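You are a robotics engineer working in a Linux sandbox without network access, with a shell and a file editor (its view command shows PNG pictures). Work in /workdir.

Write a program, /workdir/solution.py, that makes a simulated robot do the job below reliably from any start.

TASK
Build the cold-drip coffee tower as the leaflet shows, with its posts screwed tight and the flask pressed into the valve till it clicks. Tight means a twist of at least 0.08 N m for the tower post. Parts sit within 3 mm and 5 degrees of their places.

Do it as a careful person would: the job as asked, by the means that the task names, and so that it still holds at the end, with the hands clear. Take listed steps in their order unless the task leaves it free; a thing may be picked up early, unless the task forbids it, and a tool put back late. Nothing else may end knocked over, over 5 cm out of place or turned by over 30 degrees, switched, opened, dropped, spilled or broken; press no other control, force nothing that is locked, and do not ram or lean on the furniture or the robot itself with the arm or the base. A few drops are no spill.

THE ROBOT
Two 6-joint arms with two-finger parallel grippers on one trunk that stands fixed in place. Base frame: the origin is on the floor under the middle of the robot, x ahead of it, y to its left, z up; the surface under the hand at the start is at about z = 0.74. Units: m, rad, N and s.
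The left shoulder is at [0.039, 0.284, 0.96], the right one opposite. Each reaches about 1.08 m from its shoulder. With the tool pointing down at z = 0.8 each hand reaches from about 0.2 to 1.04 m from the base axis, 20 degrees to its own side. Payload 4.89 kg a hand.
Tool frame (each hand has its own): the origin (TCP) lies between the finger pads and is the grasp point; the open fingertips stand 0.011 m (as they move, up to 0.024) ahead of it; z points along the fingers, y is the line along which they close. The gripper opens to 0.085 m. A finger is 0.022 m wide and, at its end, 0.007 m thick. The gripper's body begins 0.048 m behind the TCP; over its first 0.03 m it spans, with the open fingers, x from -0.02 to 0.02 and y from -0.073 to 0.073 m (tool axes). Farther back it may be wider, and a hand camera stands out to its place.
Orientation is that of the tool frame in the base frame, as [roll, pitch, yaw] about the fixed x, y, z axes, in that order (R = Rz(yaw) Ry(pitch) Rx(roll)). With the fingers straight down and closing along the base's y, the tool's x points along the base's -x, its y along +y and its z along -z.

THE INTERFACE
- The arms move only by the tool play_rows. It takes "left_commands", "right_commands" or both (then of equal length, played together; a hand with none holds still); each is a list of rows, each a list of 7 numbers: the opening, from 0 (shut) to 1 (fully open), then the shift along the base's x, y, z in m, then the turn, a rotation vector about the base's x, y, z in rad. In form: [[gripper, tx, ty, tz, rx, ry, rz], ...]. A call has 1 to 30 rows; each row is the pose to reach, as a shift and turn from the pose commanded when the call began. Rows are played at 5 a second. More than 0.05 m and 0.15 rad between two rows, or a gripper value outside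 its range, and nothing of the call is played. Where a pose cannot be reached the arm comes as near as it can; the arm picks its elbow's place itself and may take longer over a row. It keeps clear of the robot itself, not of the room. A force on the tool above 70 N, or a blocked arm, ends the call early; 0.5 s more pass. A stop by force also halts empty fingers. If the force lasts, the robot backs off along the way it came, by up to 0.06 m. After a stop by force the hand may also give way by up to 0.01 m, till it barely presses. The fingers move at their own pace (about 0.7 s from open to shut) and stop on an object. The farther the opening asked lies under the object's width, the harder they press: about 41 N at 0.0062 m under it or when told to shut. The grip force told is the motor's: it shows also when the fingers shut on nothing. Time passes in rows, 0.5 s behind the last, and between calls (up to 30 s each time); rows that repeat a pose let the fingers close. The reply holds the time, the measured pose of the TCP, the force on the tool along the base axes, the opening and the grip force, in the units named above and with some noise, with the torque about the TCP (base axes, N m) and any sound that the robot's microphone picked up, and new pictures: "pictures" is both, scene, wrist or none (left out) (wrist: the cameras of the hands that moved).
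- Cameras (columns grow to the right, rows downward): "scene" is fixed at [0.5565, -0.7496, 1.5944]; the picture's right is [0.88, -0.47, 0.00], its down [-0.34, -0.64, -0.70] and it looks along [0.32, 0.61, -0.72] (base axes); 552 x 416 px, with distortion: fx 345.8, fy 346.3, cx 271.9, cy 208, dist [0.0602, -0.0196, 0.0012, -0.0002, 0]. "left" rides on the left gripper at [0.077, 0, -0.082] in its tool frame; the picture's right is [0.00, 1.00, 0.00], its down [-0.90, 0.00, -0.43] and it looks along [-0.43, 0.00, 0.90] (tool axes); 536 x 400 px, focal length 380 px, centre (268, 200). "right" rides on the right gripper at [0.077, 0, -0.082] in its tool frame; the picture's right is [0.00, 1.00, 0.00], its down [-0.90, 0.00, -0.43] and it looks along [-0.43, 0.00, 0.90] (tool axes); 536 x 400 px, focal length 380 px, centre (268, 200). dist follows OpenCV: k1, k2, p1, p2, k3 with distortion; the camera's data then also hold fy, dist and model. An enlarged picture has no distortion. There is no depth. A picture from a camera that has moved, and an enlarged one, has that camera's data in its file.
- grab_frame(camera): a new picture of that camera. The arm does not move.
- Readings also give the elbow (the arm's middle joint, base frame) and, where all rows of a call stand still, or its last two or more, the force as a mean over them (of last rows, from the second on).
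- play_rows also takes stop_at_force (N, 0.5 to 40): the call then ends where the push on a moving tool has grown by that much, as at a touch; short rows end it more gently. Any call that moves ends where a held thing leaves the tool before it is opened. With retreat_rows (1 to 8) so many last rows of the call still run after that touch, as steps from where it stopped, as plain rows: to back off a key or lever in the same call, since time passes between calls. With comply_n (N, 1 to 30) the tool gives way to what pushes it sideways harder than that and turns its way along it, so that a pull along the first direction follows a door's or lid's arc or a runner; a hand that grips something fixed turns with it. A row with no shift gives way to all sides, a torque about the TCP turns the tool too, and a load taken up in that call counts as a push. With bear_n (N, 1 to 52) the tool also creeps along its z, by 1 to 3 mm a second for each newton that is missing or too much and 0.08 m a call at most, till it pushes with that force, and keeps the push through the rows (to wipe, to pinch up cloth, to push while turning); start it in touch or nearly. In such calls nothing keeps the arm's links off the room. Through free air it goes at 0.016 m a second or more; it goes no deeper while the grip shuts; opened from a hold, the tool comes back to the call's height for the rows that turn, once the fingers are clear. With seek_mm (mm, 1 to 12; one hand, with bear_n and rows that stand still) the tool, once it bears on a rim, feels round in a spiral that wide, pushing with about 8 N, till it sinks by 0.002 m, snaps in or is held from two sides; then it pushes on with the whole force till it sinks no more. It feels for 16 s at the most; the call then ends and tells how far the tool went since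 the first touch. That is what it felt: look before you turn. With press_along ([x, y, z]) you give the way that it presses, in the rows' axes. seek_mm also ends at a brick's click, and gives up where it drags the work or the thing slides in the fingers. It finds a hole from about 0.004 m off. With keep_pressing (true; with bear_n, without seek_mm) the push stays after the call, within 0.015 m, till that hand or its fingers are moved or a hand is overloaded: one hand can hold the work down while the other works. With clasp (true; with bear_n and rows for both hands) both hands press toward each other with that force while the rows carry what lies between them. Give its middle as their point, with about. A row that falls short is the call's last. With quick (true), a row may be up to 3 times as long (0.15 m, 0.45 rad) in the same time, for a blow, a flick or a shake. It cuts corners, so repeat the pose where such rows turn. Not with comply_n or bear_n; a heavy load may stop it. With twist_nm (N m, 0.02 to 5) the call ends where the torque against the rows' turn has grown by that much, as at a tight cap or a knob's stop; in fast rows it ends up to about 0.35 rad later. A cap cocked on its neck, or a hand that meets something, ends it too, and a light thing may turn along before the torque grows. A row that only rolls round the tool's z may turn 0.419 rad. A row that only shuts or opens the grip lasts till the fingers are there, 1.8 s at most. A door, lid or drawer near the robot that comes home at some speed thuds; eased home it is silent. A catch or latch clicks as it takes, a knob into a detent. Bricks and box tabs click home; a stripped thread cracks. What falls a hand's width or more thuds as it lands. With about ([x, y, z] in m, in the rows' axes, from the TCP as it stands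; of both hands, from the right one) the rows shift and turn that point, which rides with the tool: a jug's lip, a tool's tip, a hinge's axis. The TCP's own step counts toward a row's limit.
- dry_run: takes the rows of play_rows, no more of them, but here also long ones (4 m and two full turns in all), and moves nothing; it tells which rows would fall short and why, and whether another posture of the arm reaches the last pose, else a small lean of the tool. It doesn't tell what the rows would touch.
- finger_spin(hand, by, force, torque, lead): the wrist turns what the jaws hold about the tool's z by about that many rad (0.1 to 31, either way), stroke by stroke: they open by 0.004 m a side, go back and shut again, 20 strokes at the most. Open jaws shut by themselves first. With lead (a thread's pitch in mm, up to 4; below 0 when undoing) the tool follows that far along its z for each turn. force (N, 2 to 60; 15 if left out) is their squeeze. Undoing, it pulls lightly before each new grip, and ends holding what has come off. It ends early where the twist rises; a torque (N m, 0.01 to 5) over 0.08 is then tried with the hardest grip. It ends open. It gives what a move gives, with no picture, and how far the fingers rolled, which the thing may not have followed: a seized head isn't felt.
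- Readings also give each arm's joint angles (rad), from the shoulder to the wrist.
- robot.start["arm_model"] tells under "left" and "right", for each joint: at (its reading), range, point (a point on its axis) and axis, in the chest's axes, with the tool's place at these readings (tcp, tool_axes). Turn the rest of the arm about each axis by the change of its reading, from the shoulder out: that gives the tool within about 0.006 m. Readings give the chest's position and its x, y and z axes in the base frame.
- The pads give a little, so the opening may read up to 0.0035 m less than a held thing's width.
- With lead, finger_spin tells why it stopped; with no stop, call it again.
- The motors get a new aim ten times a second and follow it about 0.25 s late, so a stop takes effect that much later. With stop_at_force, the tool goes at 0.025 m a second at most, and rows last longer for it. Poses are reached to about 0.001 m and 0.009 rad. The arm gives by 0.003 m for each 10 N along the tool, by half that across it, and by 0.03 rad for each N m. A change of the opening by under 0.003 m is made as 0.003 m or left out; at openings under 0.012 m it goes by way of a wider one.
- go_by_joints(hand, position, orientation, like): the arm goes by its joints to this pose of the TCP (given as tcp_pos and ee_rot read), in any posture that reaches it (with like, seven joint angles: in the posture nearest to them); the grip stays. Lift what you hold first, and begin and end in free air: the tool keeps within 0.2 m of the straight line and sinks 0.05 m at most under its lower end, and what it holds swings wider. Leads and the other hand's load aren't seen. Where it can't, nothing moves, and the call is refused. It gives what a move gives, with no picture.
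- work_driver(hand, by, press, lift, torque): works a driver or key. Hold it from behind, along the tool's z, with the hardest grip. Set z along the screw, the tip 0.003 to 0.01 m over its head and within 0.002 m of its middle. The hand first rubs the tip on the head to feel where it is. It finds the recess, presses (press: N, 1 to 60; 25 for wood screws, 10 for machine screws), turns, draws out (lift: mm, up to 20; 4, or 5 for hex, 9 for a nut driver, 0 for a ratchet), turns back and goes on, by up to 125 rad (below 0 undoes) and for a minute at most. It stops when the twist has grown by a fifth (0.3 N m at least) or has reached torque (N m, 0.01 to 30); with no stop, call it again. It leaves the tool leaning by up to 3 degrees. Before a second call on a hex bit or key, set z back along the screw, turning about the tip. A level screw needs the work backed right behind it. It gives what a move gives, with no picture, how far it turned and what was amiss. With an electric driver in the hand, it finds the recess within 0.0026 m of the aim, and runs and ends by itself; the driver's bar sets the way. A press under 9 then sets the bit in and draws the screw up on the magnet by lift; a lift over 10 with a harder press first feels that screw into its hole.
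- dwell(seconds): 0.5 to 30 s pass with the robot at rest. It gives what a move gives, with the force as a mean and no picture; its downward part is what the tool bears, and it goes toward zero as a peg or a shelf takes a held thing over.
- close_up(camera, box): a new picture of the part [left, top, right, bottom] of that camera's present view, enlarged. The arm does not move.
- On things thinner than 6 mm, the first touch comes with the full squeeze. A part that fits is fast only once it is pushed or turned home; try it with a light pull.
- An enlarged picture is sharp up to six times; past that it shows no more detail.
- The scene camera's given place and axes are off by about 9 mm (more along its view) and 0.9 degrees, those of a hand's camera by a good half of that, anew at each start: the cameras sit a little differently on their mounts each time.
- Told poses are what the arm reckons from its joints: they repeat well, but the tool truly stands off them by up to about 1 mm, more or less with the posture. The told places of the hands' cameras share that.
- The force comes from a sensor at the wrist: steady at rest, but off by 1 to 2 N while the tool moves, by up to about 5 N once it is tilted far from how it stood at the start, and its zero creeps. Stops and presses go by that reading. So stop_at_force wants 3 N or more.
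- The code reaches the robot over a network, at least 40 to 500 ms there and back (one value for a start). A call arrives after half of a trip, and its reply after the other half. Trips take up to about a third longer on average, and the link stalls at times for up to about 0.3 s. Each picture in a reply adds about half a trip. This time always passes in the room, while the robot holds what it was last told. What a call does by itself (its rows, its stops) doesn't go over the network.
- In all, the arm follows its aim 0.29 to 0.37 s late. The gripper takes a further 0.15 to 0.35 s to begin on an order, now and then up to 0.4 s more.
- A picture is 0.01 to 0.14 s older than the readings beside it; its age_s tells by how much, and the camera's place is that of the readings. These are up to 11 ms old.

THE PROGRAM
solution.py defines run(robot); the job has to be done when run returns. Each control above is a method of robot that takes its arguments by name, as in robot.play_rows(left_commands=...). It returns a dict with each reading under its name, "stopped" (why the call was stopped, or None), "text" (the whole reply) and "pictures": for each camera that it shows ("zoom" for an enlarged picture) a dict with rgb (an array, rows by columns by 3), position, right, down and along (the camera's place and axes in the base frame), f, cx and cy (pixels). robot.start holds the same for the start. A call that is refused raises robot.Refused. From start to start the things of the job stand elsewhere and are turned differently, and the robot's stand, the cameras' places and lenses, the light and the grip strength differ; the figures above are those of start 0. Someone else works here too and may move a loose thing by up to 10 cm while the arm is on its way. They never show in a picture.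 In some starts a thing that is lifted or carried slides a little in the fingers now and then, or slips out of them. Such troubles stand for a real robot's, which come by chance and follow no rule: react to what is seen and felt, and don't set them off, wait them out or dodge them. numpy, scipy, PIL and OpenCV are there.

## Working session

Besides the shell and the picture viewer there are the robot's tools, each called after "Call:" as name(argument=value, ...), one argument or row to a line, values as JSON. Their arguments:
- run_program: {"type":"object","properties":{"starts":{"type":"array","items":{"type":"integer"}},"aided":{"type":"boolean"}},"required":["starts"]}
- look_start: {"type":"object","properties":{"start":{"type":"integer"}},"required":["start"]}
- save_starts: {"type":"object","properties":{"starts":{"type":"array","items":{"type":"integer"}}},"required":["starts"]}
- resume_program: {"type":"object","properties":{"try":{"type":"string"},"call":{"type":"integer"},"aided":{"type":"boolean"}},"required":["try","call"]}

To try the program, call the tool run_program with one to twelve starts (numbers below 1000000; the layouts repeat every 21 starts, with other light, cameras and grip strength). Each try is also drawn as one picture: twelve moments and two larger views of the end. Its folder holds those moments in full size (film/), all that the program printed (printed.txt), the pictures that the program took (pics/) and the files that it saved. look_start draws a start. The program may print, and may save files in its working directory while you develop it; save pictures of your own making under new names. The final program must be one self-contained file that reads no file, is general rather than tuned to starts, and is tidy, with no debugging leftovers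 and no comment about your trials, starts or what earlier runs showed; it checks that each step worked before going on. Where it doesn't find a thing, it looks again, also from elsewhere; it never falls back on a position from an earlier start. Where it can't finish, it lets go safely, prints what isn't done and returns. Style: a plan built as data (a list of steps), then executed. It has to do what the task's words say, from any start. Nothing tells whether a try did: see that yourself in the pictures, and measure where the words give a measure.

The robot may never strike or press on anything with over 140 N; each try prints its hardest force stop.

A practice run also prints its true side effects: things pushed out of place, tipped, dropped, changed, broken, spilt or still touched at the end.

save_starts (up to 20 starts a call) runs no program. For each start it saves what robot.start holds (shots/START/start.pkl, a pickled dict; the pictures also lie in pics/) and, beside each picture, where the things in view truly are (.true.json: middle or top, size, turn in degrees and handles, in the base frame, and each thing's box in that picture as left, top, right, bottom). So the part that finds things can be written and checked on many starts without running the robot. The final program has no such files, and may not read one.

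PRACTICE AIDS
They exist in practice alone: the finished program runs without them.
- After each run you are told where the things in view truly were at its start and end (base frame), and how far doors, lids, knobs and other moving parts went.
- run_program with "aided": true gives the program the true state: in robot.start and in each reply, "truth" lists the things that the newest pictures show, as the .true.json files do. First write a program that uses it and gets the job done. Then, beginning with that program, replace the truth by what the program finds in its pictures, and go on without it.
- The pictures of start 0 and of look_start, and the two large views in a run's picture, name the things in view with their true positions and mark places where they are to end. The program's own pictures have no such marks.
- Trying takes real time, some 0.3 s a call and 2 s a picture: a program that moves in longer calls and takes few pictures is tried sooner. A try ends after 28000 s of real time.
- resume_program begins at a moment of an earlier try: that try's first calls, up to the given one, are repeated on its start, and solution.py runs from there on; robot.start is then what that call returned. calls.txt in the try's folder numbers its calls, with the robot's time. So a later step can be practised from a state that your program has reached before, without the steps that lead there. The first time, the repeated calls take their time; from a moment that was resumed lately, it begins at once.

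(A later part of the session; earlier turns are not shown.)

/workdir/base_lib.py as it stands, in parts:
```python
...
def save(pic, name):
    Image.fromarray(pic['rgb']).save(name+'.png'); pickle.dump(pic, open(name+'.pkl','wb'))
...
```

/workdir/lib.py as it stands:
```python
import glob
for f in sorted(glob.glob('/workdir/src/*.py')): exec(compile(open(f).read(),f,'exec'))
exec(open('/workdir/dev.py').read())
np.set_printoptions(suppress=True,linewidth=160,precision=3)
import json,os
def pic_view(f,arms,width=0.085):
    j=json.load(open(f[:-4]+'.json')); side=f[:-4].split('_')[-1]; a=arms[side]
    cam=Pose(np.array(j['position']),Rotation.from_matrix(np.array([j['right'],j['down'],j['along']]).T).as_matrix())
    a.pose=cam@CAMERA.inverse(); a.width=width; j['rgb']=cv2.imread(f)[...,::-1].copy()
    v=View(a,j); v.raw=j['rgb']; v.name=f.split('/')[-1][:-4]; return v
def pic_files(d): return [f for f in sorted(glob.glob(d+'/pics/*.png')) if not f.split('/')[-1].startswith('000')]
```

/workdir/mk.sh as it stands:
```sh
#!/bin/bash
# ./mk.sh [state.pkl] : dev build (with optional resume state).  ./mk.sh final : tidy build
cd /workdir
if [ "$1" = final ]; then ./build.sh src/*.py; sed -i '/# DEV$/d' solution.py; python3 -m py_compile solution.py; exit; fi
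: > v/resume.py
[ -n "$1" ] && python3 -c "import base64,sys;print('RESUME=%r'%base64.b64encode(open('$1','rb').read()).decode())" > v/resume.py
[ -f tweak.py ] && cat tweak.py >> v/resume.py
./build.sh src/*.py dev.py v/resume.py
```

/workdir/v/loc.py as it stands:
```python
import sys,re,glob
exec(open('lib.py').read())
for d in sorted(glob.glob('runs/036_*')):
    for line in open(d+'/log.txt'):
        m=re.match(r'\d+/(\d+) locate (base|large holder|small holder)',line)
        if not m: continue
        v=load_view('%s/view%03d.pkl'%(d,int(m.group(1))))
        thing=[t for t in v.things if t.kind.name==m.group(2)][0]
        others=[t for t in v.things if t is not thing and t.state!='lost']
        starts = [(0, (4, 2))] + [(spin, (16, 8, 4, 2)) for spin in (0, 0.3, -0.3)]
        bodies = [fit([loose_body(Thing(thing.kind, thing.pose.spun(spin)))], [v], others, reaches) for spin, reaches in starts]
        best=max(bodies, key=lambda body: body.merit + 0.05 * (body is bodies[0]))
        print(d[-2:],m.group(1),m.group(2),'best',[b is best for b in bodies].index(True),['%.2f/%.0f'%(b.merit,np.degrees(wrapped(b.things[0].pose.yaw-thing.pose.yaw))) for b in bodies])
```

```bash
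cd /workdir; export OMP_NUM_THREADS=1; time python3 dry.py 1001 1007 2>&1 | tail; python3 v/loc.py | head -4; ./mk.sh final; cp solution.py v/final_038.py; rm -rf v/src_038; cp -r src v/src_038; md5sum solution.py
```

```text
== 1001
   car l0u, fun r0u, fin l0u, pos l12o, pos l12o, pos l12o, car l0u, fun r0u, lar l25u, cup r0u, spr r12o, sma l0u, fin l25o, fin r12o, fin l12o, val r0u, fla r25o, lid r25o | sim 815 cpu 57 slack 0.29
== 1007
   car r0u, fun r12o, fin l0u, pos l12o, pos l12o, pos l0u, car r0u, fun r0u, lar l25u, cup r0u, spr r0u, sma l0u, fin r25o, fin r12o, fin r12o, val r12o, fla r55o, lid r25o | sim 792 cpu 56 slack 0.14
44 36 base best 0 ['0.95/0', '0.95/0', '0.78/17', '0.71/-18']
44 69 large holder best 0 ['1.00/-0', '1.00/-0', '0.38/16', '0.35/-16']
44 86 small holder best 0 ['0.91/-0', '0.91/-0', '0.31/13', '0.34/-14']
48 26 base best 0 ['0.96/0', '0.96/0', '0.80/16', '0.74/-17']
849e8c0285924e5cceac44658b26f975  solution.py
real	1m54.268s
user	1m52.459s
sys	0m1.273s
```

Call:
run_program(
  starts=[84,85,87,89,93,94,96,97,98,99],
  aided=false,
)

```text
start 84: the program ran to its end; ended at 1314 s after 429 calls; force stops 0; side effects: none; picture: runs/038_start84/film.png
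truly, at the start (base frame, m): weighted tower base middle [0.758, 0.096, 0.752], turned -92.0 degrees; brass finial middle [0.671, -0.321, 0.751], turned -32.0 degrees; brass finial middle [0.793, -0.136, 0.751], turned 18.0 degrees; brass finial middle [0.901, 0.075, 0.751], turned 0.0 degrees; large cup holder middle [0.686, 0.316, 0.747], turned 14.0 degrees; small cup holder middle [0.775, 0.582, 0.747], turned -3.0 degrees; glass carafe middle [0.679, -0.086, 0.79], turned -2.0 degrees; china funnel middle [0.641, -0.194, 0.751], turned 35.0 degrees; grounds cup middle [0.87, -0.303, 0.789], turned 173.0 degrees; drip spreader middle [0.74, -0.367, 0.762], turned -170.0 degrees; drip valve middle [0.83, -0.08, 0.766], turned 63.0 degrees; flask lid middle [0.827, -0.201, 0.75], turned 26.0 degrees; tower post middle [0.894, 0.385, 0.894], turned -110.0 degrees; tower post middle [0.874, 0.333, 0.894], turned -110.0 degrees; tower post middle [0.855, 0.282, 0.894], turned -110.0 degrees; water flask middle [0.571, -0.354, 0.781], turned -107.0 degrees
truly, at the end (base frame, m): weighted tower base middle [0.677, 0.036, 0.752], turned -94.0 degrees; brass finial middle [0.751, 0.031, 1.053], turned -4.0 degrees; brass finial middle [0.644, 0.102, 1.053], turned 38.0 degrees; brass finial middle [0.636, -0.026, 1.053], turned -45.0 degrees; large cup holder middle [0.669, 0.052, 0.899], turned 26.0 degrees; small cup holder middle [0.696, 0.034, 1.034], turned -94.0 degrees; glass carafe middle [0.677, 0.036, 0.808], turned 4.0 degrees; china funnel middle [0.678, 0.036, 0.861], turned 51.0 degrees; grounds cup middle [0.678, 0.036, 0.937], turned -157.0 degrees; drip spreader middle [0.678, 0.036, 0.983], turned -139.0 degrees; drip valve middle [0.677,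 0.036, 1.043], turned 73.0 degrees; flask lid middle [0.677, 0.036, 1.176], turned 46.0 degrees; tower post middle [0.636, -0.026, 0.905], turned -147.0 degrees; tower post middle [0.645, 0.102, 0.905], turned -129.0 degrees; tower post middle [0.751, 0.03, 0.905], turned -129.0 degrees; water flask middle [0.677, 0.036, 1.112], turned -115.0 degrees
put the lid on the flask: the fingers did not close on the lid

start 85: the program ran to its end; ended at 1540 s after 529 calls; force stops 0; side effects: none; picture: runs/038_start85/film.png
truly, at the start (base frame, m): weighted tower base middle [0.798, 0.078, 0.752], turned 96.0 degrees; brass finial middle [0.744, -0.295, 0.751], turned -103.0 degrees; brass finial middle [0.937, -0.277, 0.751], turned 40.0 degrees; brass finial middle [0.826, -0.346, 0.751], turned -35.0 degrees; large cup holder middle [0.739, 0.299, 0.747], turned -90.0 degrees; small cup holder middle [0.809, 0.649, 0.747], turned -7.0 degrees; glass carafe middle [0.863, -0.083, 0.79], turned 84.0 degrees; china funnel middle [0.694, -0.144, 0.751], turned 137.0 degrees; grounds cup middle [0.742, -0.382, 0.789], turned 58.0 degrees; drip spreader middle [0.647, 0.082, 0.762], turned -7.0 degrees; drip valve middle [1.041, 0.069, 0.766], turned 29.0 degrees; flask lid middle [0.973, -0.11, 0.75], turned -127.0 degrees; tower post middle [0.891, 0.45, 0.894], turned -56.0 degrees; tower post middle [0.922, 0.405, 0.894], turned -56.0 degrees; tower post middle [0.953, 0.359, 0.894], turned -56.0 degrees; water flask middle [0.825, -0.203, 0.808], turned -71.0 degrees
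truly, at the end (base frame, m): weighted tower base middle [0.713, -0.02, 0.752], turned 94.0 degrees; brass finial middle [0.639, -0.024, 1.053], turned -76.0 degrees; brass finial middle [0.754, -0.081, 1.053], turned 55.0 degrees; brass finial middle [0.745, 0.047, 1.053], turned -4.0 degrees; large cup holder middle [0.723, -0.035, 0.899], turned -146.0 degrees; small cup holder middle [0.72, -0.003, 1.034], turned -26.0 degrees; glass carafe middle [0.713, -0.02, 0.808], turned 72.0 degrees; china funnel middle [0.714, -0.021, 0.861], turned 140.0 degrees; grounds cup middle [0.713, -0.02, 0.937], turned 86.0 degrees; drip spreader middle [0.713, -0.02, 0.983], turned -18.0 degrees; drip valve middle [0.712, -0.019, 1.043], turned 17.0 degrees; flask lid middle [0.712, -0.019, 1.176], turned -117.0 degrees; tower post middle [0.754, -0.081, 0.905], turned -93.0 degrees; tower post middle [0.639, -0.024, 0.905], turned -84.0 degrees; tower post middle [0.745, 0.047, 0.905], turned -78.0 degrees; water flask middle [0.712, -0.019, 1.112], turned -59.0 degrees
set the base in its place: the fingers did not close on the funnel
set the base in its place: the carafe is not where it was
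lay the spreader in the cup: the spreader slipped out of the fingers

start 87: the program ran to its end; ended at 1580 s after 483 calls; force stops 0; side effects: none; picture: runs/038_start87/film.png
truly, at the start (base frame, m): weighted tower base middle [0.93, 0.122, 0.752], turned -111.0 degrees; brass finial middle [0.609, 0.153, 0.751], turned 78.0 degrees; brass finial middle [0.749, 0.143, 0.751], turned -78.0 degrees; brass finial middle [0.579, -0.109, 0.751], turned 84.0 degrees; large cup holder middle [0.683, 0.337, 0.747], turned -117.0 degrees; small cup holder middle [0.676, 0.579, 0.747], turned 49.0 degrees; glass carafe middle [0.734, -0.096, 0.79], turned 54.0 degrees; china funnel middle [0.638, -0.314, 0.751], turned 11.0 degrees; grounds cup middle [0.763, -0.21, 0.789], turned 174.0 degrees; drip spreader middle [0.676, 0.103, 0.762], turned -149.0 degrees; drip valve middle [0.862, -0.068, 0.766], turned 25.0 degrees; flask lid middle [0.893, -0.314, 0.75], turned 155.0 degrees; tower post middle [0.874, 0.485, 0.894], turned -98.0 degrees; tower post middle [0.866, 0.43, 0.894], turned -98.0 degrees; tower post middle [0.858, 0.376, 0.894], turned -98.0 degrees; water flask middle [0.761, -0.37, 0.783], turned 76.0 degrees
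truly, at the end (base frame, m): weighted tower base middle [0.702, -0.051, 0.752], turned -113.0 degrees; brass finial middle [0.771, -0.08, 1.053], turned 74.0 degrees; brass finial middle [0.693, 0.023, 1.053], turned -88.0 degrees; brass finial middle [0.643, -0.096, 1.053], turned 89.0 degrees; large cup holder middle [0.719, -0.058, 0.899], turned -113.0 degrees; small cup holder middle [0.7, -0.032, 1.034], turned 7.0 degrees; glass carafe middle [0.703, -0.05, 0.808], turned 60.0 degrees; china funnel middle [0.703, -0.051, 0.861], turned 40.0 degrees; grounds cup middle [0.702, -0.05, 0.937], turned -173.0 degrees; drip spreader middle [0.702, -0.05, 0.983], turned -147.0 degrees; drip valve middle [0.702, -0.05, 1.043], turned 25.0 degrees; flask lid middle [0.702, -0.05, 1.176], turned 176.0 degrees; tower post middle [0.693, 0.023, 0.905], turned -136.0 degrees; tower post middle [0.771, -0.08, 0.905], turned -145.0 degrees; tower post middle [0.643, -0.095, 0.905], turned -132.0 degrees; water flask middle [0.702, -0.05, 1.112], turned 158.0 degrees
put the valve in the small holder: the valve slipped out of the fingers
press the flask into the valve till it clicks: the flask sat askew in the fingers

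start 89: the program ran to its end; ended at 1335 s after 422 calls; force stops 0; side effects: none; picture: runs/038_start89/film.png
truly, at the start (base frame, m): weighted tower base middle [0.786, 0.068, 0.752], turned -176.0 degrees; brass finial middle [0.612, 0.092, 0.751], turned -19.0 degrees; brass finial middle [0.611, -0.047, 0.751], turned -164.0 degrees; brass finial middle [0.949, -0.396, 0.751], turned 131.0 degrees; large cup holder middle [0.699, 0.27, 0.747], turned -90.0 degrees; small cup holder middle [0.754, 0.509, 0.747], turned -30.0 degrees; glass carafe middle [0.635, -0.145, 0.79], turned 30.0 degrees; china funnel middle [0.611, -0.332, 0.751], turned 35.0 degrees; grounds cup middle [0.763, -0.099, 0.789], turned -8.0 degrees; drip spreader middle [0.842, -0.187, 0.762], turned -178.0 degrees; drip valve middle [0.691, -0.249, 0.766], turned -30.0 degrees; flask lid middle [0.864, -0.093, 0.75], turned -25.0 degrees; tower post middle [0.852, 0.351, 0.894], turned -65.0 degrees; tower post middle [0.875, 0.3, 0.894], turned -65.0 degrees; tower post middle [0.898, 0.251, 0.894], turned -65.0 degrees; water flask middle [0.725, -0.338, 0.808], turned -93.0 degrees
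truly, at the end (base frame, m): weighted tower base middle [0.677, 0.032, 0.752], turned -179.0 degrees; brass finial middle [0.741, 0.071, 1.053], turned -22.0 degrees; brass finial middle [0.679, -0.042, 1.053], turned -161.0 degrees; brass finial middle [0.613, 0.068, 1.053], turned 169.0 degrees; large cup holder middle [0.693, 0.042, 0.899], turned -59.0 degrees; small cup holder middle [0.694, 0.042, 1.034], turned -59.0 degrees; glass carafe middle [0.678, 0.032, 0.808], turned 44.0 degrees; china funnel middle [0.678, 0.033, 0.861], turned 116.0 degrees; grounds cup middle [0.677, 0.032, 0.937], turned 4.0 degrees; drip spreader middle [0.677, 0.033, 0.983], turned -157.0 degrees; drip valve middle [0.678, 0.033, 1.043], turned -6.0 degrees; flask lid middle [0.678, 0.033, 1.176], turned -15.0 degrees; tower post middle [0.741, 0.071, 0.905], turned -74.0 degrees; tower post middle [0.679, -0.042, 0.905], turned -90.0 degrees; tower post middle [0.612, 0.068, 0.905], turned -85.0 degrees; water flask middle [0.678, 0.033, 1.112], turned -63.0 degrees

start 93: the program ran to its end; ended at 1875 s after 552 calls; force stops 1, the hardest at 70 N; side effects: none; picture: runs/038_start93/film.png
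truly, at the start (base frame, m): weighted tower base middle [0.761, 0.124, 0.752], turned -86.0 degrees; brass finial middle [0.611, 0.003, 0.751], turned 36.0 degrees; brass finial middle [0.926, 0.1, 0.751], turned -169.0 degrees; brass finial middle [0.605, -0.29, 0.751], turned -53.0 degrees; large cup holder middle [0.771, 0.345, 0.747], turned 11.0 degrees; small cup holder middle [0.697, 0.553, 0.747], turned 39.0 degrees; glass carafe middle [0.708, -0.384, 0.79], turned 153.0 degrees; china funnel middle [0.634, -0.075, 0.751], turned -44.0 degrees; grounds cup middle [0.645, -0.207, 0.789], turned -16.0 degrees; drip spreader middle [0.925, -0.191, 0.762], turned -89.0 degrees; drip valve middle [0.831, -0.314, 0.766], turned -16.0 degrees; flask lid middle [0.734, -0.052, 0.75], turned -178.0 degrees; tower post middle [0.917, 0.456, 0.894], turned -80.0 degrees; tower post middle [0.926, 0.402, 0.894], turned -80.0 degrees; tower post middle [0.936, 0.348, 0.894], turned -80.0 degrees; water flask middle [0.891, 0.014, 0.781], turned 117.0 degrees
truly, at the end (base frame, m): weighted tower base middle [0.658, 0.074, 0.752], turned -92.0 degrees; brass finial middle [0.619, 0.011, 1.053], turned 35.0 degrees; brass finial middle [0.732, 0.072, 1.053], turned 11.0 degrees; brass finial middle [0.623, 0.14, 1.053], turned -18.0 degrees; large cup holder middle [0.649, 0.091, 0.899], turned 28.0 degrees; small cup holder middle [0.65, 0.091, 1.034], turned 28.0 degrees; glass carafe middle [0.658, 0.074, 0.808], turned -171.0 degrees; china funnel middle [0.658, 0.074, 0.861], turned -38.0 degrees; grounds cup middle [0.658, 0.075, 0.937], turned 6.0 degrees; drip spreader middle [0.658, 0.074, 0.983], turned -65.0 degrees; drip valve middle [0.658, 0.075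, 1.043], turned 26.0 degrees; flask lid middle [0.658, 0.075, 1.176], turned -170.0 degrees; tower post middle [0.732, 0.072, 0.905], turned -107.0 degrees; tower post middle [0.619, 0.012, 0.905], turned -104.0 degrees; tower post middle [0.623, 0.14, 0.905], turned -90.0 degrees; water flask middle [0.658, 0.075, 1.112], turned 138.0 degrees
put the carafe in the recess: the fingers did not close on the carafe
slide the large holder down the posts: the large holder slipped out of the fingers
put the small holder on the posts: the small holder slipped out of the fingers
cap the third post: the finial slipped out of the fingers
cap the third post: the finial slipped out of the fingers
put the valve in the small holder: the valve slipped out of the fingers

start 94: the program ran to its end; ended at 1348 s after 446 calls; force stops 0; side effects: none; picture: runs/038_start94/film.png
truly, at the start (base frame, m): weighted tower base middle [0.878, -0.029, 0.752], turned -6.0 degrees; brass finial middle [0.745, -0.139, 0.751], turned -47.0 degrees; brass finial middle [0.739, -0.451, 0.751], turned -3.0 degrees; brass finial middle [0.717, -0.015, 0.751], turned 105.0 degrees; large cup holder middle [0.693, 0.173, 0.747], turned -93.0 degrees; small cup holder middle [0.695, 0.44, 0.747], turned -69.0 degrees; glass carafe middle [0.636, -0.316, 0.79], turned 149.0 degrees; china funnel middle [0.875, -0.23, 0.751], turned -89.0 degrees; grounds cup middle [0.672, -0.183, 0.789], turned 26.0 degrees; drip spreader middle [0.893, -0.384, 0.762], turned 32.0 degrees; drip valve middle [0.593, -0.17, 0.766], turned -59.0 degrees; flask lid middle [0.662, -0.437, 0.75], turned -154.0 degrees; tower post middle [0.862, 0.366, 0.894], turned -65.0 degrees;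 tower post middle [0.885, 0.316, 0.894], turned -65.0 degrees; tower post middle [0.909, 0.266, 0.894], turned -65.0 degrees; water flask middle [0.779, -0.338, 0.808], turned -104.0 degrees
truly, at the end (base frame, m): weighted tower base middle [0.704, -0.008, 0.752], turned -2.0 degrees; brass finial middle [0.639, -0.043, 1.053], turned -37.0 degrees; brass finial middle [0.767, -0.047, 1.053], turned 51.0 degrees; brass finial middle [0.707, 0.066, 1.053], turned 101.0 degrees; large cup holder middle [0.721, -0.018, 0.899], turned -122.0 degrees; small cup holder middle [0.72, -0.018, 1.034], turned -122.0 degrees; glass carafe middle [0.705, -0.008, 0.808], turned 175.0 degrees; china funnel middle [0.704, -0.009, 0.861], turned -71.0 degrees; grounds cup middle [0.705, -0.009, 0.937], turned 41.0 degrees; drip spreader middle [0.705, -0.008, 0.983], turned 62.0 degrees; drip valve middle [0.704, -0.009, 1.043], turned -42.0 degrees; flask lid middle [0.704, -0.008, 1.176], turned -117.0 degrees; tower post middle [0.639, -0.042, 0.905], turned -99.0 degrees; tower post middle [0.707, 0.066, 0.905], turned -87.0 degrees; tower post middle [0.767, -0.047, 0.905], turned -90.0 degrees; water flask middle [0.704, -0.009, 1.112], turned -79.0 degrees
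set the base in its place: the fingers did not close on the finial
set the base in its place: the spreader is not where it was

start 96: the program ran to its end; ended at 1434 s after 441 calls; force stops 0; side effects: none; picture: runs/038_start96/film.png
truly, at the start (base frame, m): weighted tower base middle [0.77, -0.109, 0.752], turned 3.0 degrees; brass finial middle [0.769, -0.32, 0.751], turned 177.0 degrees; brass finial middle [0.602, -0.095, 0.751], turned 94.0 degrees; brass finial middle [0.706, -0.295, 0.751], turned -71.0 degrees; large cup holder middle [0.618, 0.167, 0.747], turned 119.0 degrees; small cup holder middle [0.691, 0.375, 0.747], turned 8.0 degrees; glass carafe middle [0.597, -0.022, 0.79], turned -13.0 degrees; china funnel middle [0.648, -0.386, 0.751], turned -99.0 degrees; grounds cup middle [0.933, -0.475, 0.789], turned 115.0 degrees; drip spreader middle [0.921, -0.211, 0.762], turned -60.0 degrees; drip valve middle [0.825, -0.517, 0.766], turned 105.0 degrees; flask lid middle [0.658, -0.543, 0.75], turned 168.0 degrees; tower post middle [0.898, 0.275, 0.894], turned -118.0 degrees; tower post middle [0.872, 0.226, 0.894], turned -118.0 degrees; tower post middle [0.846, 0.178, 0.894], turned -118.0 degrees; water flask middle [0.588, -0.242, 0.781], turned -111.0 degrees
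truly, at the end (base frame, m): weighted tower base middle [0.696, 0.005, 0.752], turned 6.0 degrees; brass finial middle [0.636, -0.038, 1.053], turned -157.0 degrees; brass finial middle [0.764, -0.025, 1.053], turned 49.0 degrees; brass finial middle [0.689, 0.079, 1.053], turned -50.0 degrees; large cup holder middle [0.681, -0.005, 0.899], turned 126.0 degrees; small cup holder middle [0.694, 0.024, 1.034], turned 6.0 degrees; glass carafe middle [0.696, 0.006, 0.808], turned -13.0 degrees; china funnel middle [0.696, 0.005, 0.861], turned -63.0 degrees; grounds cup middle [0.696, 0.005, 0.937], turned 153.0 degrees; drip spreader middle [0.696, 0.006, 0.983], turned -43.0 degrees; drip valve middle [0.696, 0.005, 1.043], turned 146.0 degrees; flask lid middle [0.696, 0.006, 1.176], turned -143.0 degrees; tower post middle [0.764, -0.025, 0.905], turned -140.0 degrees; tower post middle [0.636, -0.038, 0.905], turned -125.0 degrees; tower post middle [0.689, 0.079, 0.905], turned -123.0 degrees; water flask middle [0.696, 0.005, 1.112], turned -119.0 degrees
set the base in its place: the fingers did not close on the carafe
set the base in its place: the spreader is not where it was

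start 97: the program ran to its end; ended at 1324 s after 408 calls; force stops 0; side effects: none; picture: runs/038_start97/film.png
truly, at the start (base frame, m): weighted tower base middle [0.844, -0.135, 0.752], turned -104.0 degrees; brass finial middle [0.598, -0.156, 0.751], turned 50.0 degrees; brass finial middle [0.907, -0.504, 0.751], turned -179.0 degrees; brass finial middle [0.672, -0.211, 0.751], turned -93.0 degrees; large cup holder middle [0.659, 0.126, 0.747], turned 10.0 degrees; small cup holder middle [0.749, 0.329, 0.747], turned 37.0 degrees; glass carafe middle [0.651, -0.075, 0.79], turned -22.0 degrees; china funnel middle [0.773, -0.505, 0.751], turned -44.0 degrees; grounds cup middle [0.655, -0.498, 0.789], turned -140.0 degrees; drip spreader middle [0.65, -0.371, 0.762], turned 50.0 degrees; drip valve middle [0.669, -0.272, 0.766], turned -7.0 degrees; flask lid middle [0.75, -0.349, 0.75], turned -118.0 degrees; tower post middle [0.85, 0.146, 0.894], turned -88.0 degrees; tower post middle [0.852, 0.091, 0.894], turned -88.0 degrees; tower post middle [0.854, 0.036, 0.894], turned -88.0 degrees; water flask middle [0.865, -0.378, 0.808], turned -59.0 degrees
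truly, at the end (base frame, m): weighted tower base middle [0.69, -0.057, 0.752], turned -106.0 degrees; brass finial middle [0.761, -0.077, 1.053], turned 35.0 degrees; brass finial middle [0.673, 0.015, 1.053], turned -140.0 degrees; brass finial middle [0.637, -0.108, 1.053], turned -93.0 degrees; large cup holder middle [0.686, -0.039, 0.899], turned 14.0 degrees; small cup holder middle [0.685, -0.039, 1.034], turned 14.0 degrees; glass carafe middle [0.69, -0.057, 0.808], turned -21.0 degrees; china funnel middle [0.69, -0.056, 0.861], turned -5.0 degrees; grounds cup middle [0.691, -0.057, 0.937], turned -99.0 degrees; drip spreader middle [0.691, -0.056, 0.983], turned 79.0 degrees; drip valve middle [0.689, -0.057, 1.043], turned 12.0 degrees; flask lid middle [0.69, -0.057, 1.176], turned -94.0 degrees; tower post middle [0.761, -0.077, 0.905], turned -99.0 degrees; tower post middle [0.637, -0.108, 0.905], turned -99.0 degrees; tower post middle [0.672, 0.015, 0.905], turned -78.0 degrees; water flask middle [0.689, -0.057, 1.112], turned -34.0 degrees

start 98: the program ran to its end; ended at 1455 s after 441 calls; force stops 0; side effects: none; picture: runs/038_start98/film.png
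truly, at the start (base frame, m): weighted tower base middle [0.944, 0.017, 0.752], turned -91.0 degrees; brass finial middle [0.657, 0.001, 0.751], turned 58.0 degrees; brass finial middle [0.635, -0.176, 0.751], turned -134.0 degrees; brass finial middle [0.884, -0.132, 0.751], turned -29.0 degrees; large cup holder middle [0.649, 0.232, 0.747], turned -92.0 degrees; small cup holder middle [0.684, 0.441, 0.747], turned 124.0 degrees; glass carafe middle [0.696, 0.083, 0.79], turned -90.0 degrees; china funnel middle [0.674, -0.083, 0.751], turned 111.0 degrees; grounds cup middle [0.726, -0.171, 0.789], turned 93.0 degrees; drip spreader middle [0.956, -0.285, 0.762], turned 165.0 degrees; drip valve middle [0.661, -0.296, 0.766], turned -43.0 degrees; flask lid middle [0.852, -0.218, 0.75], turned 79.0 degrees; tower post middle [0.874, 0.391, 0.894], turned -104.0 degrees; tower post middle [0.861, 0.337, 0.894], turned -104.0 degrees; tower post middle [0.847, 0.284, 0.894], turned -104.0 degrees; water flask middle [0.771, -0.419, 0.808], turned -121.0 degrees
truly, at the end (base frame, m): weighted tower base middle [0.699, -0.021, 0.752], turned -92.0 degrees; brass finial middle [0.773, -0.024, 1.053], turned 67.0 degrees; brass finial middle [0.665, 0.045, 1.053], turned -119.0 degrees; brass finial middle [0.659, -0.083, 1.053], turned -18.0 degrees; large cup holder middle [0.718, -0.022, 0.899], turned -92.0 degrees; small cup holder middle [0.689, -0.036, 1.034], turned 147.0 degrees; glass carafe middle [0.699, -0.02, 0.808], turned -97.0 degrees; china funnel middle [0.7, -0.021, 0.861], turned 116.0 degrees; grounds cup middle [0.7, -0.021, 0.937], turned 106.0 degrees; drip spreader middle [0.7, -0.02, 0.983], turned -174.0 degrees; drip valve middle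 [0.698, -0.021, 1.043], turned -21.0 degrees; flask lid middle [0.698, -0.02, 1.176], turned 96.0 degrees; tower post middle [0.773, -0.024, 0.905], turned -126.0 degrees; tower post middle [0.659, -0.083, 0.905], turned -138.0 degrees; tower post middle [0.665, 0.045, 0.905], turned -127.0 degrees; water flask middle [0.698, -0.021, 1.112], turned -88.0 degrees

start 99: the program ran to its end; ended at 1333 s after 408 calls; force stops 0; side effects: none; picture: runs/038_start99/film.png
truly, at the start (base frame, m): weighted tower base middle [0.723, -0.133, 0.752], turned 177.0 degrees; brass finial middle [0.805, 0.006, 0.751], turned -129.0 degrees; brass finial middle [0.89, -0.465, 0.751], turned -6.0 degrees; brass finial middle [0.701, -0.621, 0.751], turned -103.0 degrees; large cup holder middle [0.674, 0.161, 0.747], turned -96.0 degrees; small cup holder middle [0.663, 0.374, 0.747], turned 13.0 degrees; glass carafe middle [0.941, -0.238, 0.79], turned -96.0 degrees; china funnel middle [0.691, -0.362, 0.751], turned 16.0 degrees; grounds cup middle [0.624, -0.486, 0.789], turned 6.0 degrees; drip spreader middle [0.969, -0.069, 0.762], turned -122.0 degrees; drip valve middle [0.725, -0.453, 0.766], turned 97.0 degrees; flask lid middle [0.711, -0.534, 0.75], turned 75.0 degrees; tower post middle [0.864, 0.262, 0.894], turned -60.0 degrees; tower post middle [0.892, 0.214, 0.894], turned -60.0 degrees; tower post middle [0.92, 0.167, 0.894], turned -60.0 degrees; water flask middle [0.847, -0.352, 0.808], turned -78.0 degrees
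truly, at the end (base frame, m): weighted tower base middle [0.67, -0.08, 0.752], turned 177.0 degrees; brass finial middle [0.608, -0.04, 1.053], turned -136.0 degrees; brass finial middle [0.736, -0.046, 1.053], turned 28.0 degrees; brass finial middle [0.666, -0.154, 1.053], turned -55.0 degrees; large cup holder middle [0.687, -0.072, 0.899], turned -63.0 degrees; small cup holder middle [0.686, -0.072, 1.034], turned -63.0 degrees; glass carafe middle [0.67, -0.08, 0.808], turned -81.0 degrees; china funnel middle [0.67, -0.079, 0.861], turned 38.0 degrees; grounds cup middle [0.67, -0.081, 0.937], turned 45.0 degrees; drip spreader middle [0.669, -0.08, 0.983], turned -121.0 degrees; drip valve middle [0.669, -0.08, 1.043], turned 130.0 degrees; flask lid middle [0.669, -0.08, 1.176], turned 114.0 degrees; tower post middle [0.608, -0.04, 0.905], turned -87.0 degrees; tower post middle [0.736, -0.046, 0.905], turned -79.0 degrees; tower post middle [0.666, -0.154, 0.905], turned -91.0 degrees; water flask middle [0.669, -0.08, 1.112], turned -57.0 degrees
```

```bash
cd /workdir; export OMP_NUM_THREADS=1; ls runs/038_start93 runs/038_start93/film | head -40; rm -f v/a.png; python3 - <<'EOF'
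from PIL import Image, ImageDraw
S=[84,85,87,89,93,94,96,97,98,99]
import glob
print(sorted(glob.glob('runs/038_start84/film/*')))
ims=[]
for s in S:
    m=Image.open('runs/038_start%d/film.png'%s); w,h=m.size
    c=m.crop((0,600,w,h)).resize((w*3//4,(h-600)*3//4)); ImageDraw.Draw(c).text((4,4),str(s),fill='white'); ims.append(c)
w,h=ims[0].size
M=Image.new('RGB',(2*w,5*h))
for i,m in enumerate(ims): M.paste(m,((i%2)*w,(i//2)*h))
M.save('v/a.png'); print(M.size)
EOF
grep -v "play_rows$" runs/038_start93/calls.txt | head -20
```

```text
runs/038_start93:
calls.txt
film
film.png
pics
printed.txt
solution.py

runs/038_start93/film:
00_0s.png
01_45s.png
02_91s.png
03_130s.png
04_227s.png
05_360s.png
06_510s.png
07_825s.png
08_1139s.png
09_1481s.png
10_1660s.png
11_1875s.png
['runs/038_start84/film/00_0s.png', 'runs/038_start84/film/01_26s.png', 'runs/038_start84/film/02_51s.png', 'runs/038_start84/film/03_105s.png', 'runs/038_start84/film/04_138s.png', 'runs/038_start84/film/05_223s.png', 'runs/038_start84/film/06_292s.png', 'runs/038_start84/film/07_442s.png', 'runs/038_start84/film/08_675s.png', 'runs/038_start84/film/09_878s.png', 'runs/038_start84/film/10_1082s.png', 'runs/038_start84/film/11_1314s.png']
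(1920, 1500)
108 456.4 s finger_spin
109 483.3 s finger_spin
137 612.4 s finger_spin
138 638.8 s finger_spin
167 783.4 s finger_spin
```

View /workdir/v/a.png

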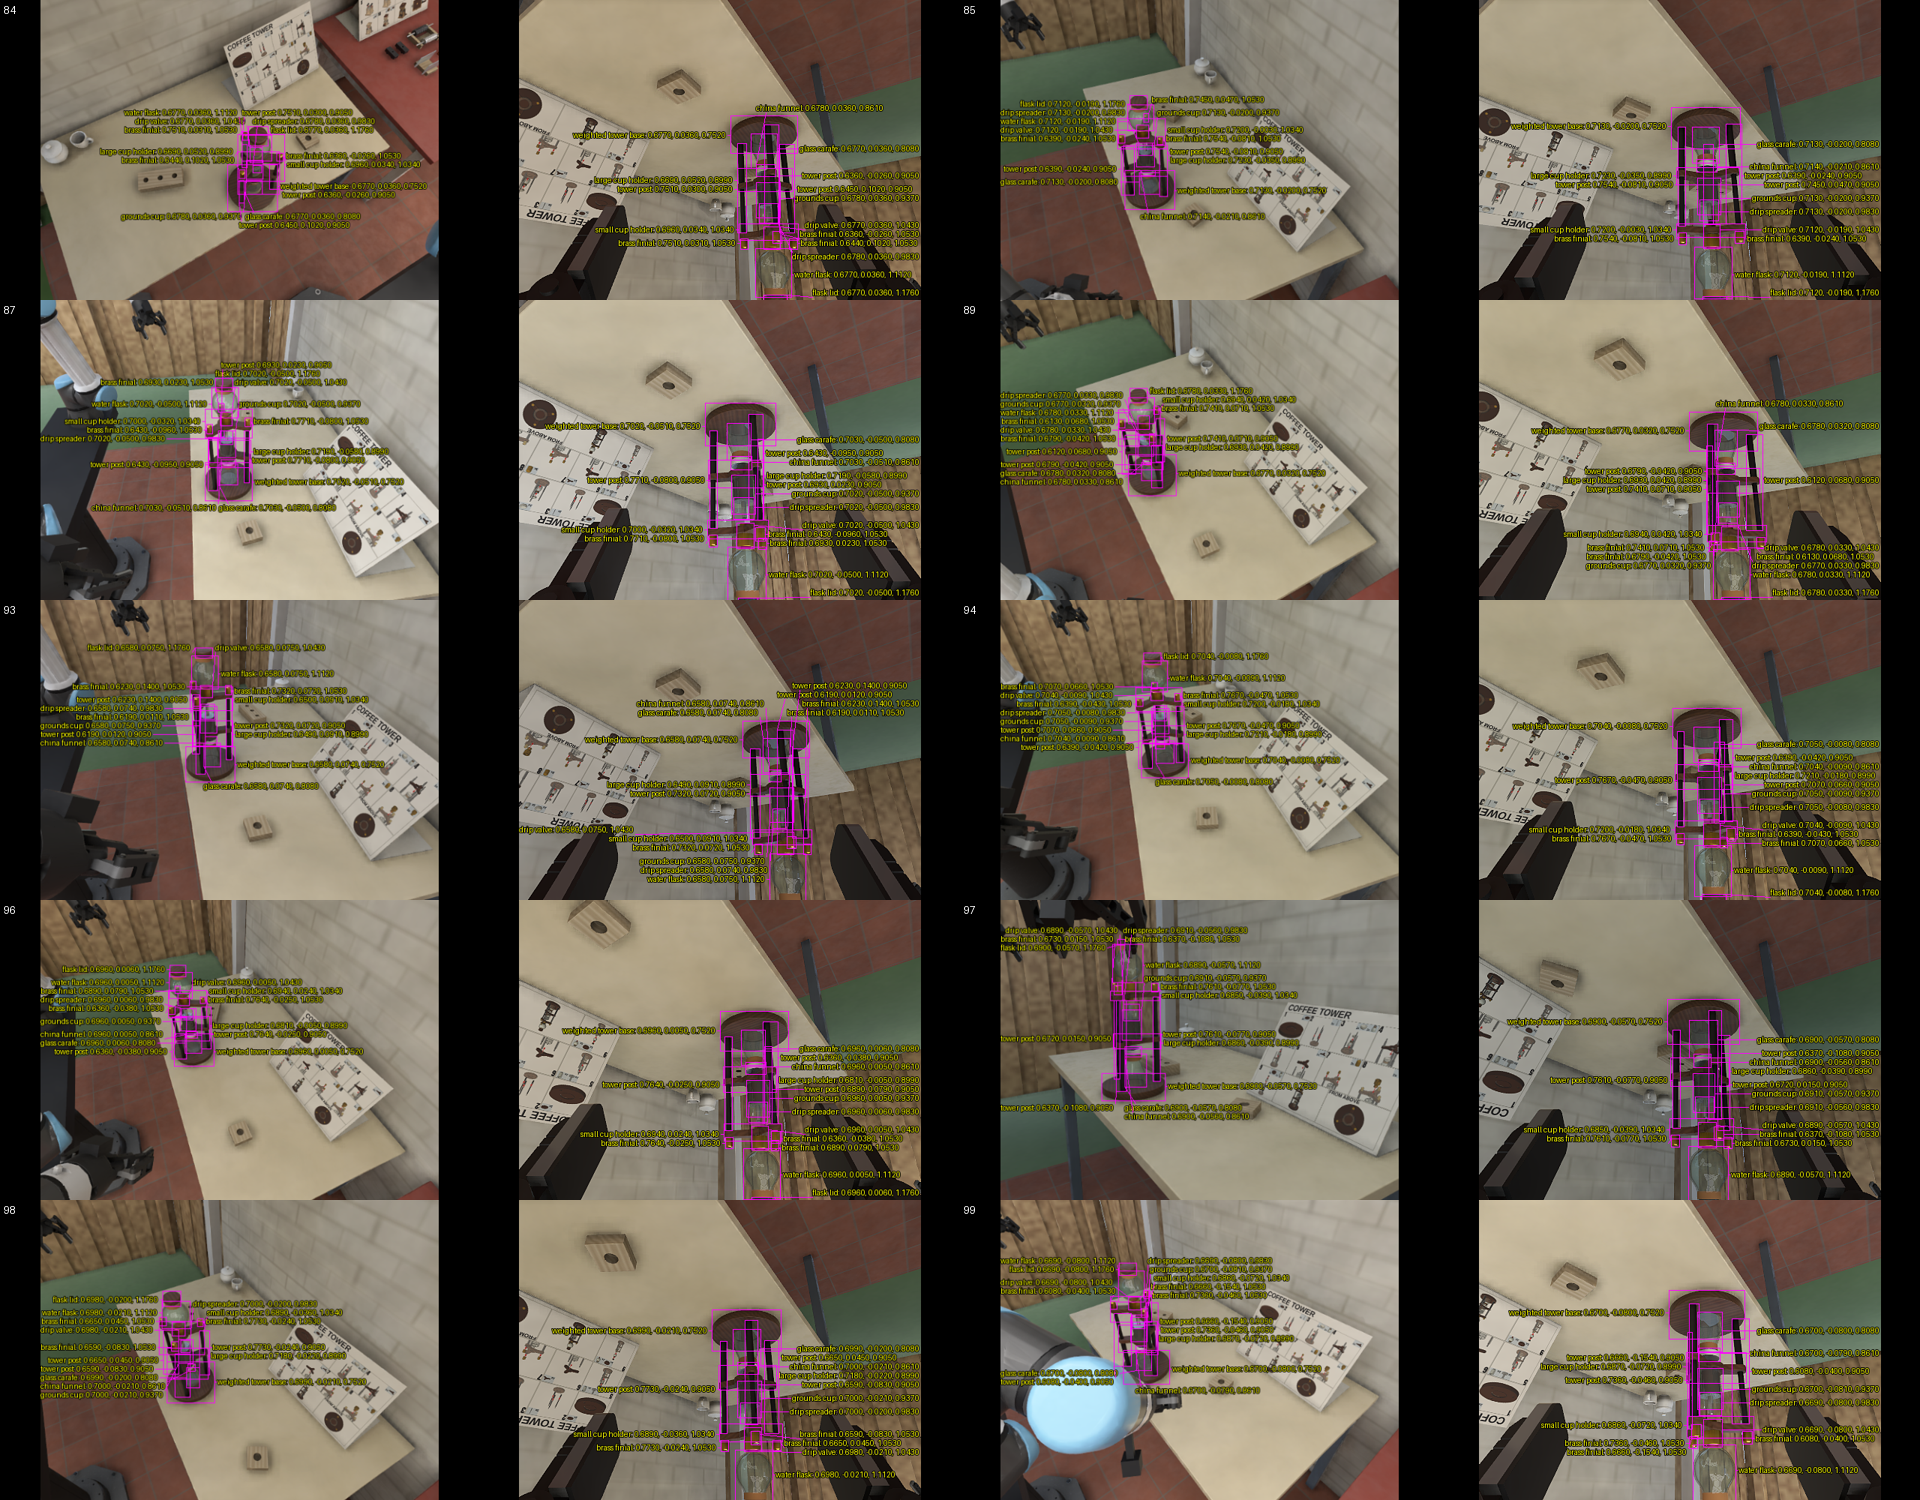

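View /workdir/runs/038_start93/film.png

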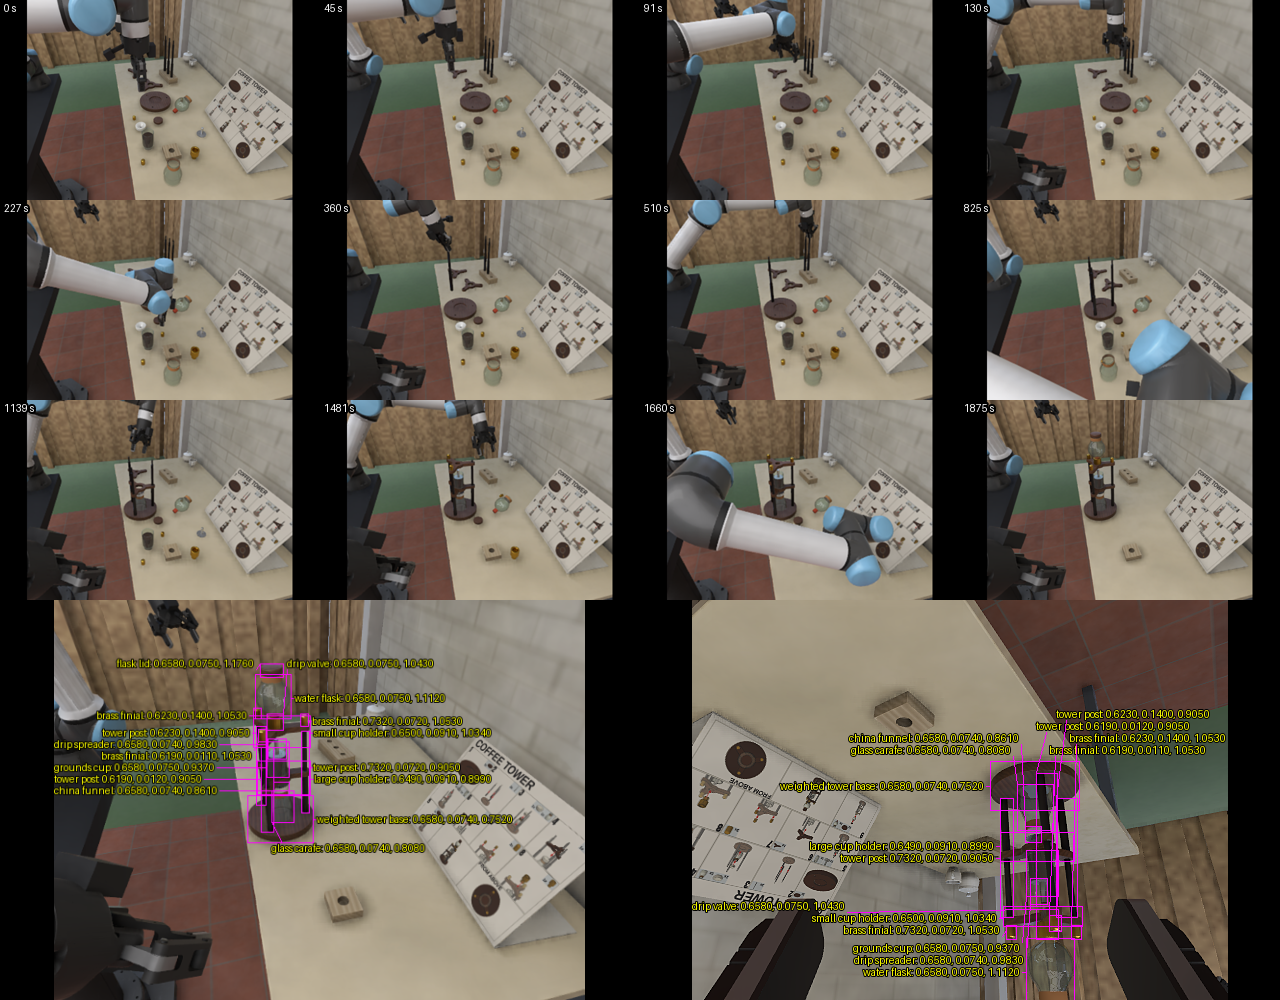

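```bash
cd /workdir; for s in 84 85 87 89 93 94 96 97 98 99; do echo -n "$s: "; awk '{d=$2-p; p=$2; if($4=="finger_spin") printf "#%d %.0fs  ",$1,d}' runs/038_start$s/calls.txt; echo; done; echo; grep -h "screwed" runs/036_*/log.txt | cut -c1-200 | head -40; head -3 runs/038_start93/calls.txt; ls runs/038_start93/pics | head; ls runs/038_start93/pics | wc -l
```

```text
84: #98 66s  #99 27s  #127 64s  #128 26s  #157 76s  
85: #170 64s  #171 36s  #199 64s  #200 25s  #231 76s  
87: #117 65s  #118 26s  #147 76s  #178 75s  
89: #114 63s  #115 35s  #145 83s  #173 76s  
93: #108 66s  #109 27s  #137 65s  #138 26s  #167 76s  
94: #133 75s  #164 75s  #193 75s  
96: #130 64s  #131 26s  #159 66s  #160 26s  #190 76s  
97: #99 65s  #100 26s  #128 65s  #129 26s  #160 75s  
98: #130 64s  #131 26s  #159 65s  #160 26s  #192 85s  
99: #102 75s  #133 76s  #162 76s  

129/42 screwed left the twist at the wrist rose to the torque asked for 18.27 [-0.2 -0.7 -3.4]
158/48 screwed left the twist at the wrist rose to the torque asked for 18.27 [0.8 -0.5 -3.4]
187/54 screwed left the twist at the wrist rose to the torque asked for 18.52 [0.7 0.0 -4.7]
119/40 screwed left the twist at the wrist rose to the torque asked for 18.83 [-0.4 -1.8 -3.5]
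148/46 screwed left the twist at the wrist rose to the torque asked for 18.66 [1.5 0.8 -3.8]
180/52 screwed left the twist at the wrist rose to the torque asked for 18.76 [-0.0 0.8 -3.8]
116/36 screwed left the twist at the wrist rose to the torque asked for 18.33 [0.9 -0.4 -2.9]
145/42 screwed left the twist at the wrist rose to the torque asked for 18.67 [0.3 0.5 -3.1]
174/48 screwed left the twist at the wrist rose to the torque asked for 18.59 [-0.8 -1.1 -3.3]
82/28 screwed left the twist at the wrist rose to the torque asked for 18.87 [0.5 0.6 -4.2]
113/34 screwed left the twist at the wrist rose to the torque asked for 18.78 [0.1 0.2 -2.7]
141/40 screwed left the twist at the wrist rose to the torque asked for 18.01 [-1.4 -1.2 -3.3]
84/28 screwed left the twist at the wrist rose to the torque asked for 18.69 [-0.6 0.5 -4.1]
134/42 screwed left the twist at the wrist rose to the torque asked for 18.08 [0.1 -0.3 -2.6]
163/48 screwed left the twist at the wrist rose to the torque asked for 18.69 [-0.1 0.5 -2.5]
118/39 screwed left the twist at the wrist rose to the torque asked for 18.48 [-1.1 -0.8 -3.2]
147/45 screwed left the twist at the wrist rose to the torque asked for 18.31 [1.6 -0.1 -2.8]
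178/51 screwed left the twist at the wrist rose to the torque asked for 18.83 [0.0 0.5 -2.8]
144/43 screwed left the twist at the wrist rose to the torque asked for 18.55 [1.0 1.1 -3.2]
172/49 screwed left the twist at the wrist rose to the torque asked for 18.55 [-1.5 0.4 -3.6]
200/55 screwed left the twist at the wrist rose to the torque asked for 17.98 [-0.5 -0.3 -2.6]
106/35 screwed left the twist at the wrist rose to the torque asked for 18.24 [-0.8 0.3 -2.5]
136/41 screwed right the twist at the wrist rose to the torque asked for 19.85 [0.6 1.0 -2.7]
166/47 screwed left the twist at the wrist rose to the torque asked for 18.59 [-0.2 0.2 -4.5]
114/38 screwed left the twist at the wrist rose to the torque asked for 18.26 [0.1 -0.1 -3.3]
148/44 screwed left the twist at the wrist rose to the torque asked for 18.52 [0.0 0.5 -3.7]
191/55 screwed left the twist at the wrist rose to the torque asked for 18.61 [-0.8 -0.6 -3.1]
100/32 screwed left the twist at the wrist rose to the torque asked for 18.54 [1.9 0.2 -2.5]
129/38 screwed left the twist at the wrist rose to the torque asked for 18.62 [0.7 0.6 -3.5]
158/44 screwed left the twist at the wrist rose to the torque asked for 18.71 [0.0 -1.0 -2.4]
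1 1.7 s play_rows
2 3.2 s play_rows
3 7.1 s play_rows
000_left.json
000_left.png
000_right.json
000_right.png
000_scene.json
000_scene.png
006_left.json
006_left.png
009_left.json
009_left.png
350
```

```bash
cd /workdir; grep -h "finger" runs/036_start4[48]/trace.txt | cut -c1-330; grep -l "70 N\|above 70\|overload" runs/*/trace.txt | head
```

```text
128 t487 l finger 1 [0. 0. 0.] p [ 699.   -96.1 1021.8] F [ 0.6 -0.4  0.7] T [0.06, 0.08, 0.01] w19.8 {'fingers rolled': 16.057, 'strokes': 6}
129 t513 l finger 1 [0. 0. 0.] p [ 699.1  -96.1 1021. ] F [ 0.3 -0.6  0.6] T [0.06, 0.04, 0.01] w19.8 {'stopped': 'the twist at the wrist rose to the torque asked for', 'fingers rolled': 2.217, 'strokes': 3}
157 t633 l finger 1 [0. 0. 0.] p [ 771.9   10.1 1020.9] F [ 0.8 -0.4  0.4] T [0.05, 0.11, 0.0] w19.8 {'fingers rolled': 16.057, 'strokes': 6}
158 t660 l finger 1 [0. 0. 0.] p [ 771.8    9.5 1021. ] F [ 0.7 -0.2  0.8] T [0.01, 0.09, 0.01] w19.8 {'stopped': 'the twist at the wrist rose to the torque asked for', 'fingers rolled': 2.217, 'strokes': 3}
187 t798 l finger 1 [0. 0. 0.] p [ 645.1   21.1 1019.7] F [0.5 0.2 0.2] T [-0.06, 0.04, 0.01] w19.8 {'stopped': 'the twist at the wrist rose to the torque asked for', 'fingers rolled': 18.518, 'strokes': 8}
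118 t405 l finger 1 [0. 0. 0.] p [ 652.1  -63.4 1021.5] F [-0.3  0.4 -0.3] T [-0.06, -0.03, 0.0] w20.1 {'fingers rolled': 16.581, 'strokes': 6}
119 t430 l finger 1 [0. 0. 0.] p [ 651.6  -64.8 1020.9] F [-0.4  1.1  0.1] T [-0.16, -0.03, -0.02] w20.1 {'stopped': 'the twist at the wrist rose to the torque asked for', 'fingers rolled': 2.251, 'strokes': 3}
147 t547 l finger 1 [0. 0. 0.] p [ 765.4   -4.3 1021.2] F [ 0.   0.3 -0.8] T [-0.04, 0.02, 0.01] w20.1 {'fingers rolled': 16.057, 'strokes': 6}
148 t574 l finger 1 [0. 0. 0.] p [ 766.3   -3.7 1020.6] F [ 0.  -0.2 -0.7] T [0.02, 0.03, 0.01] w20.1 {'stopped': 'the twist at the wrist rose to the torque asked for', 'fingers rolled': 2.601, 'strokes': 3}
180 t713 l finger 1 [0. 0. 0.] p [ 658.3   65.5 1020.6] F [-0.6 -0.2 -0.9] T [0.02, -0.05, 0.0] w20.1 {'stopped': 'the twist at the wrist rose to the torque asked for', 'fingers rolled': 18.762, 'strokes': 8}
runs/027_start13/trace.txt
```

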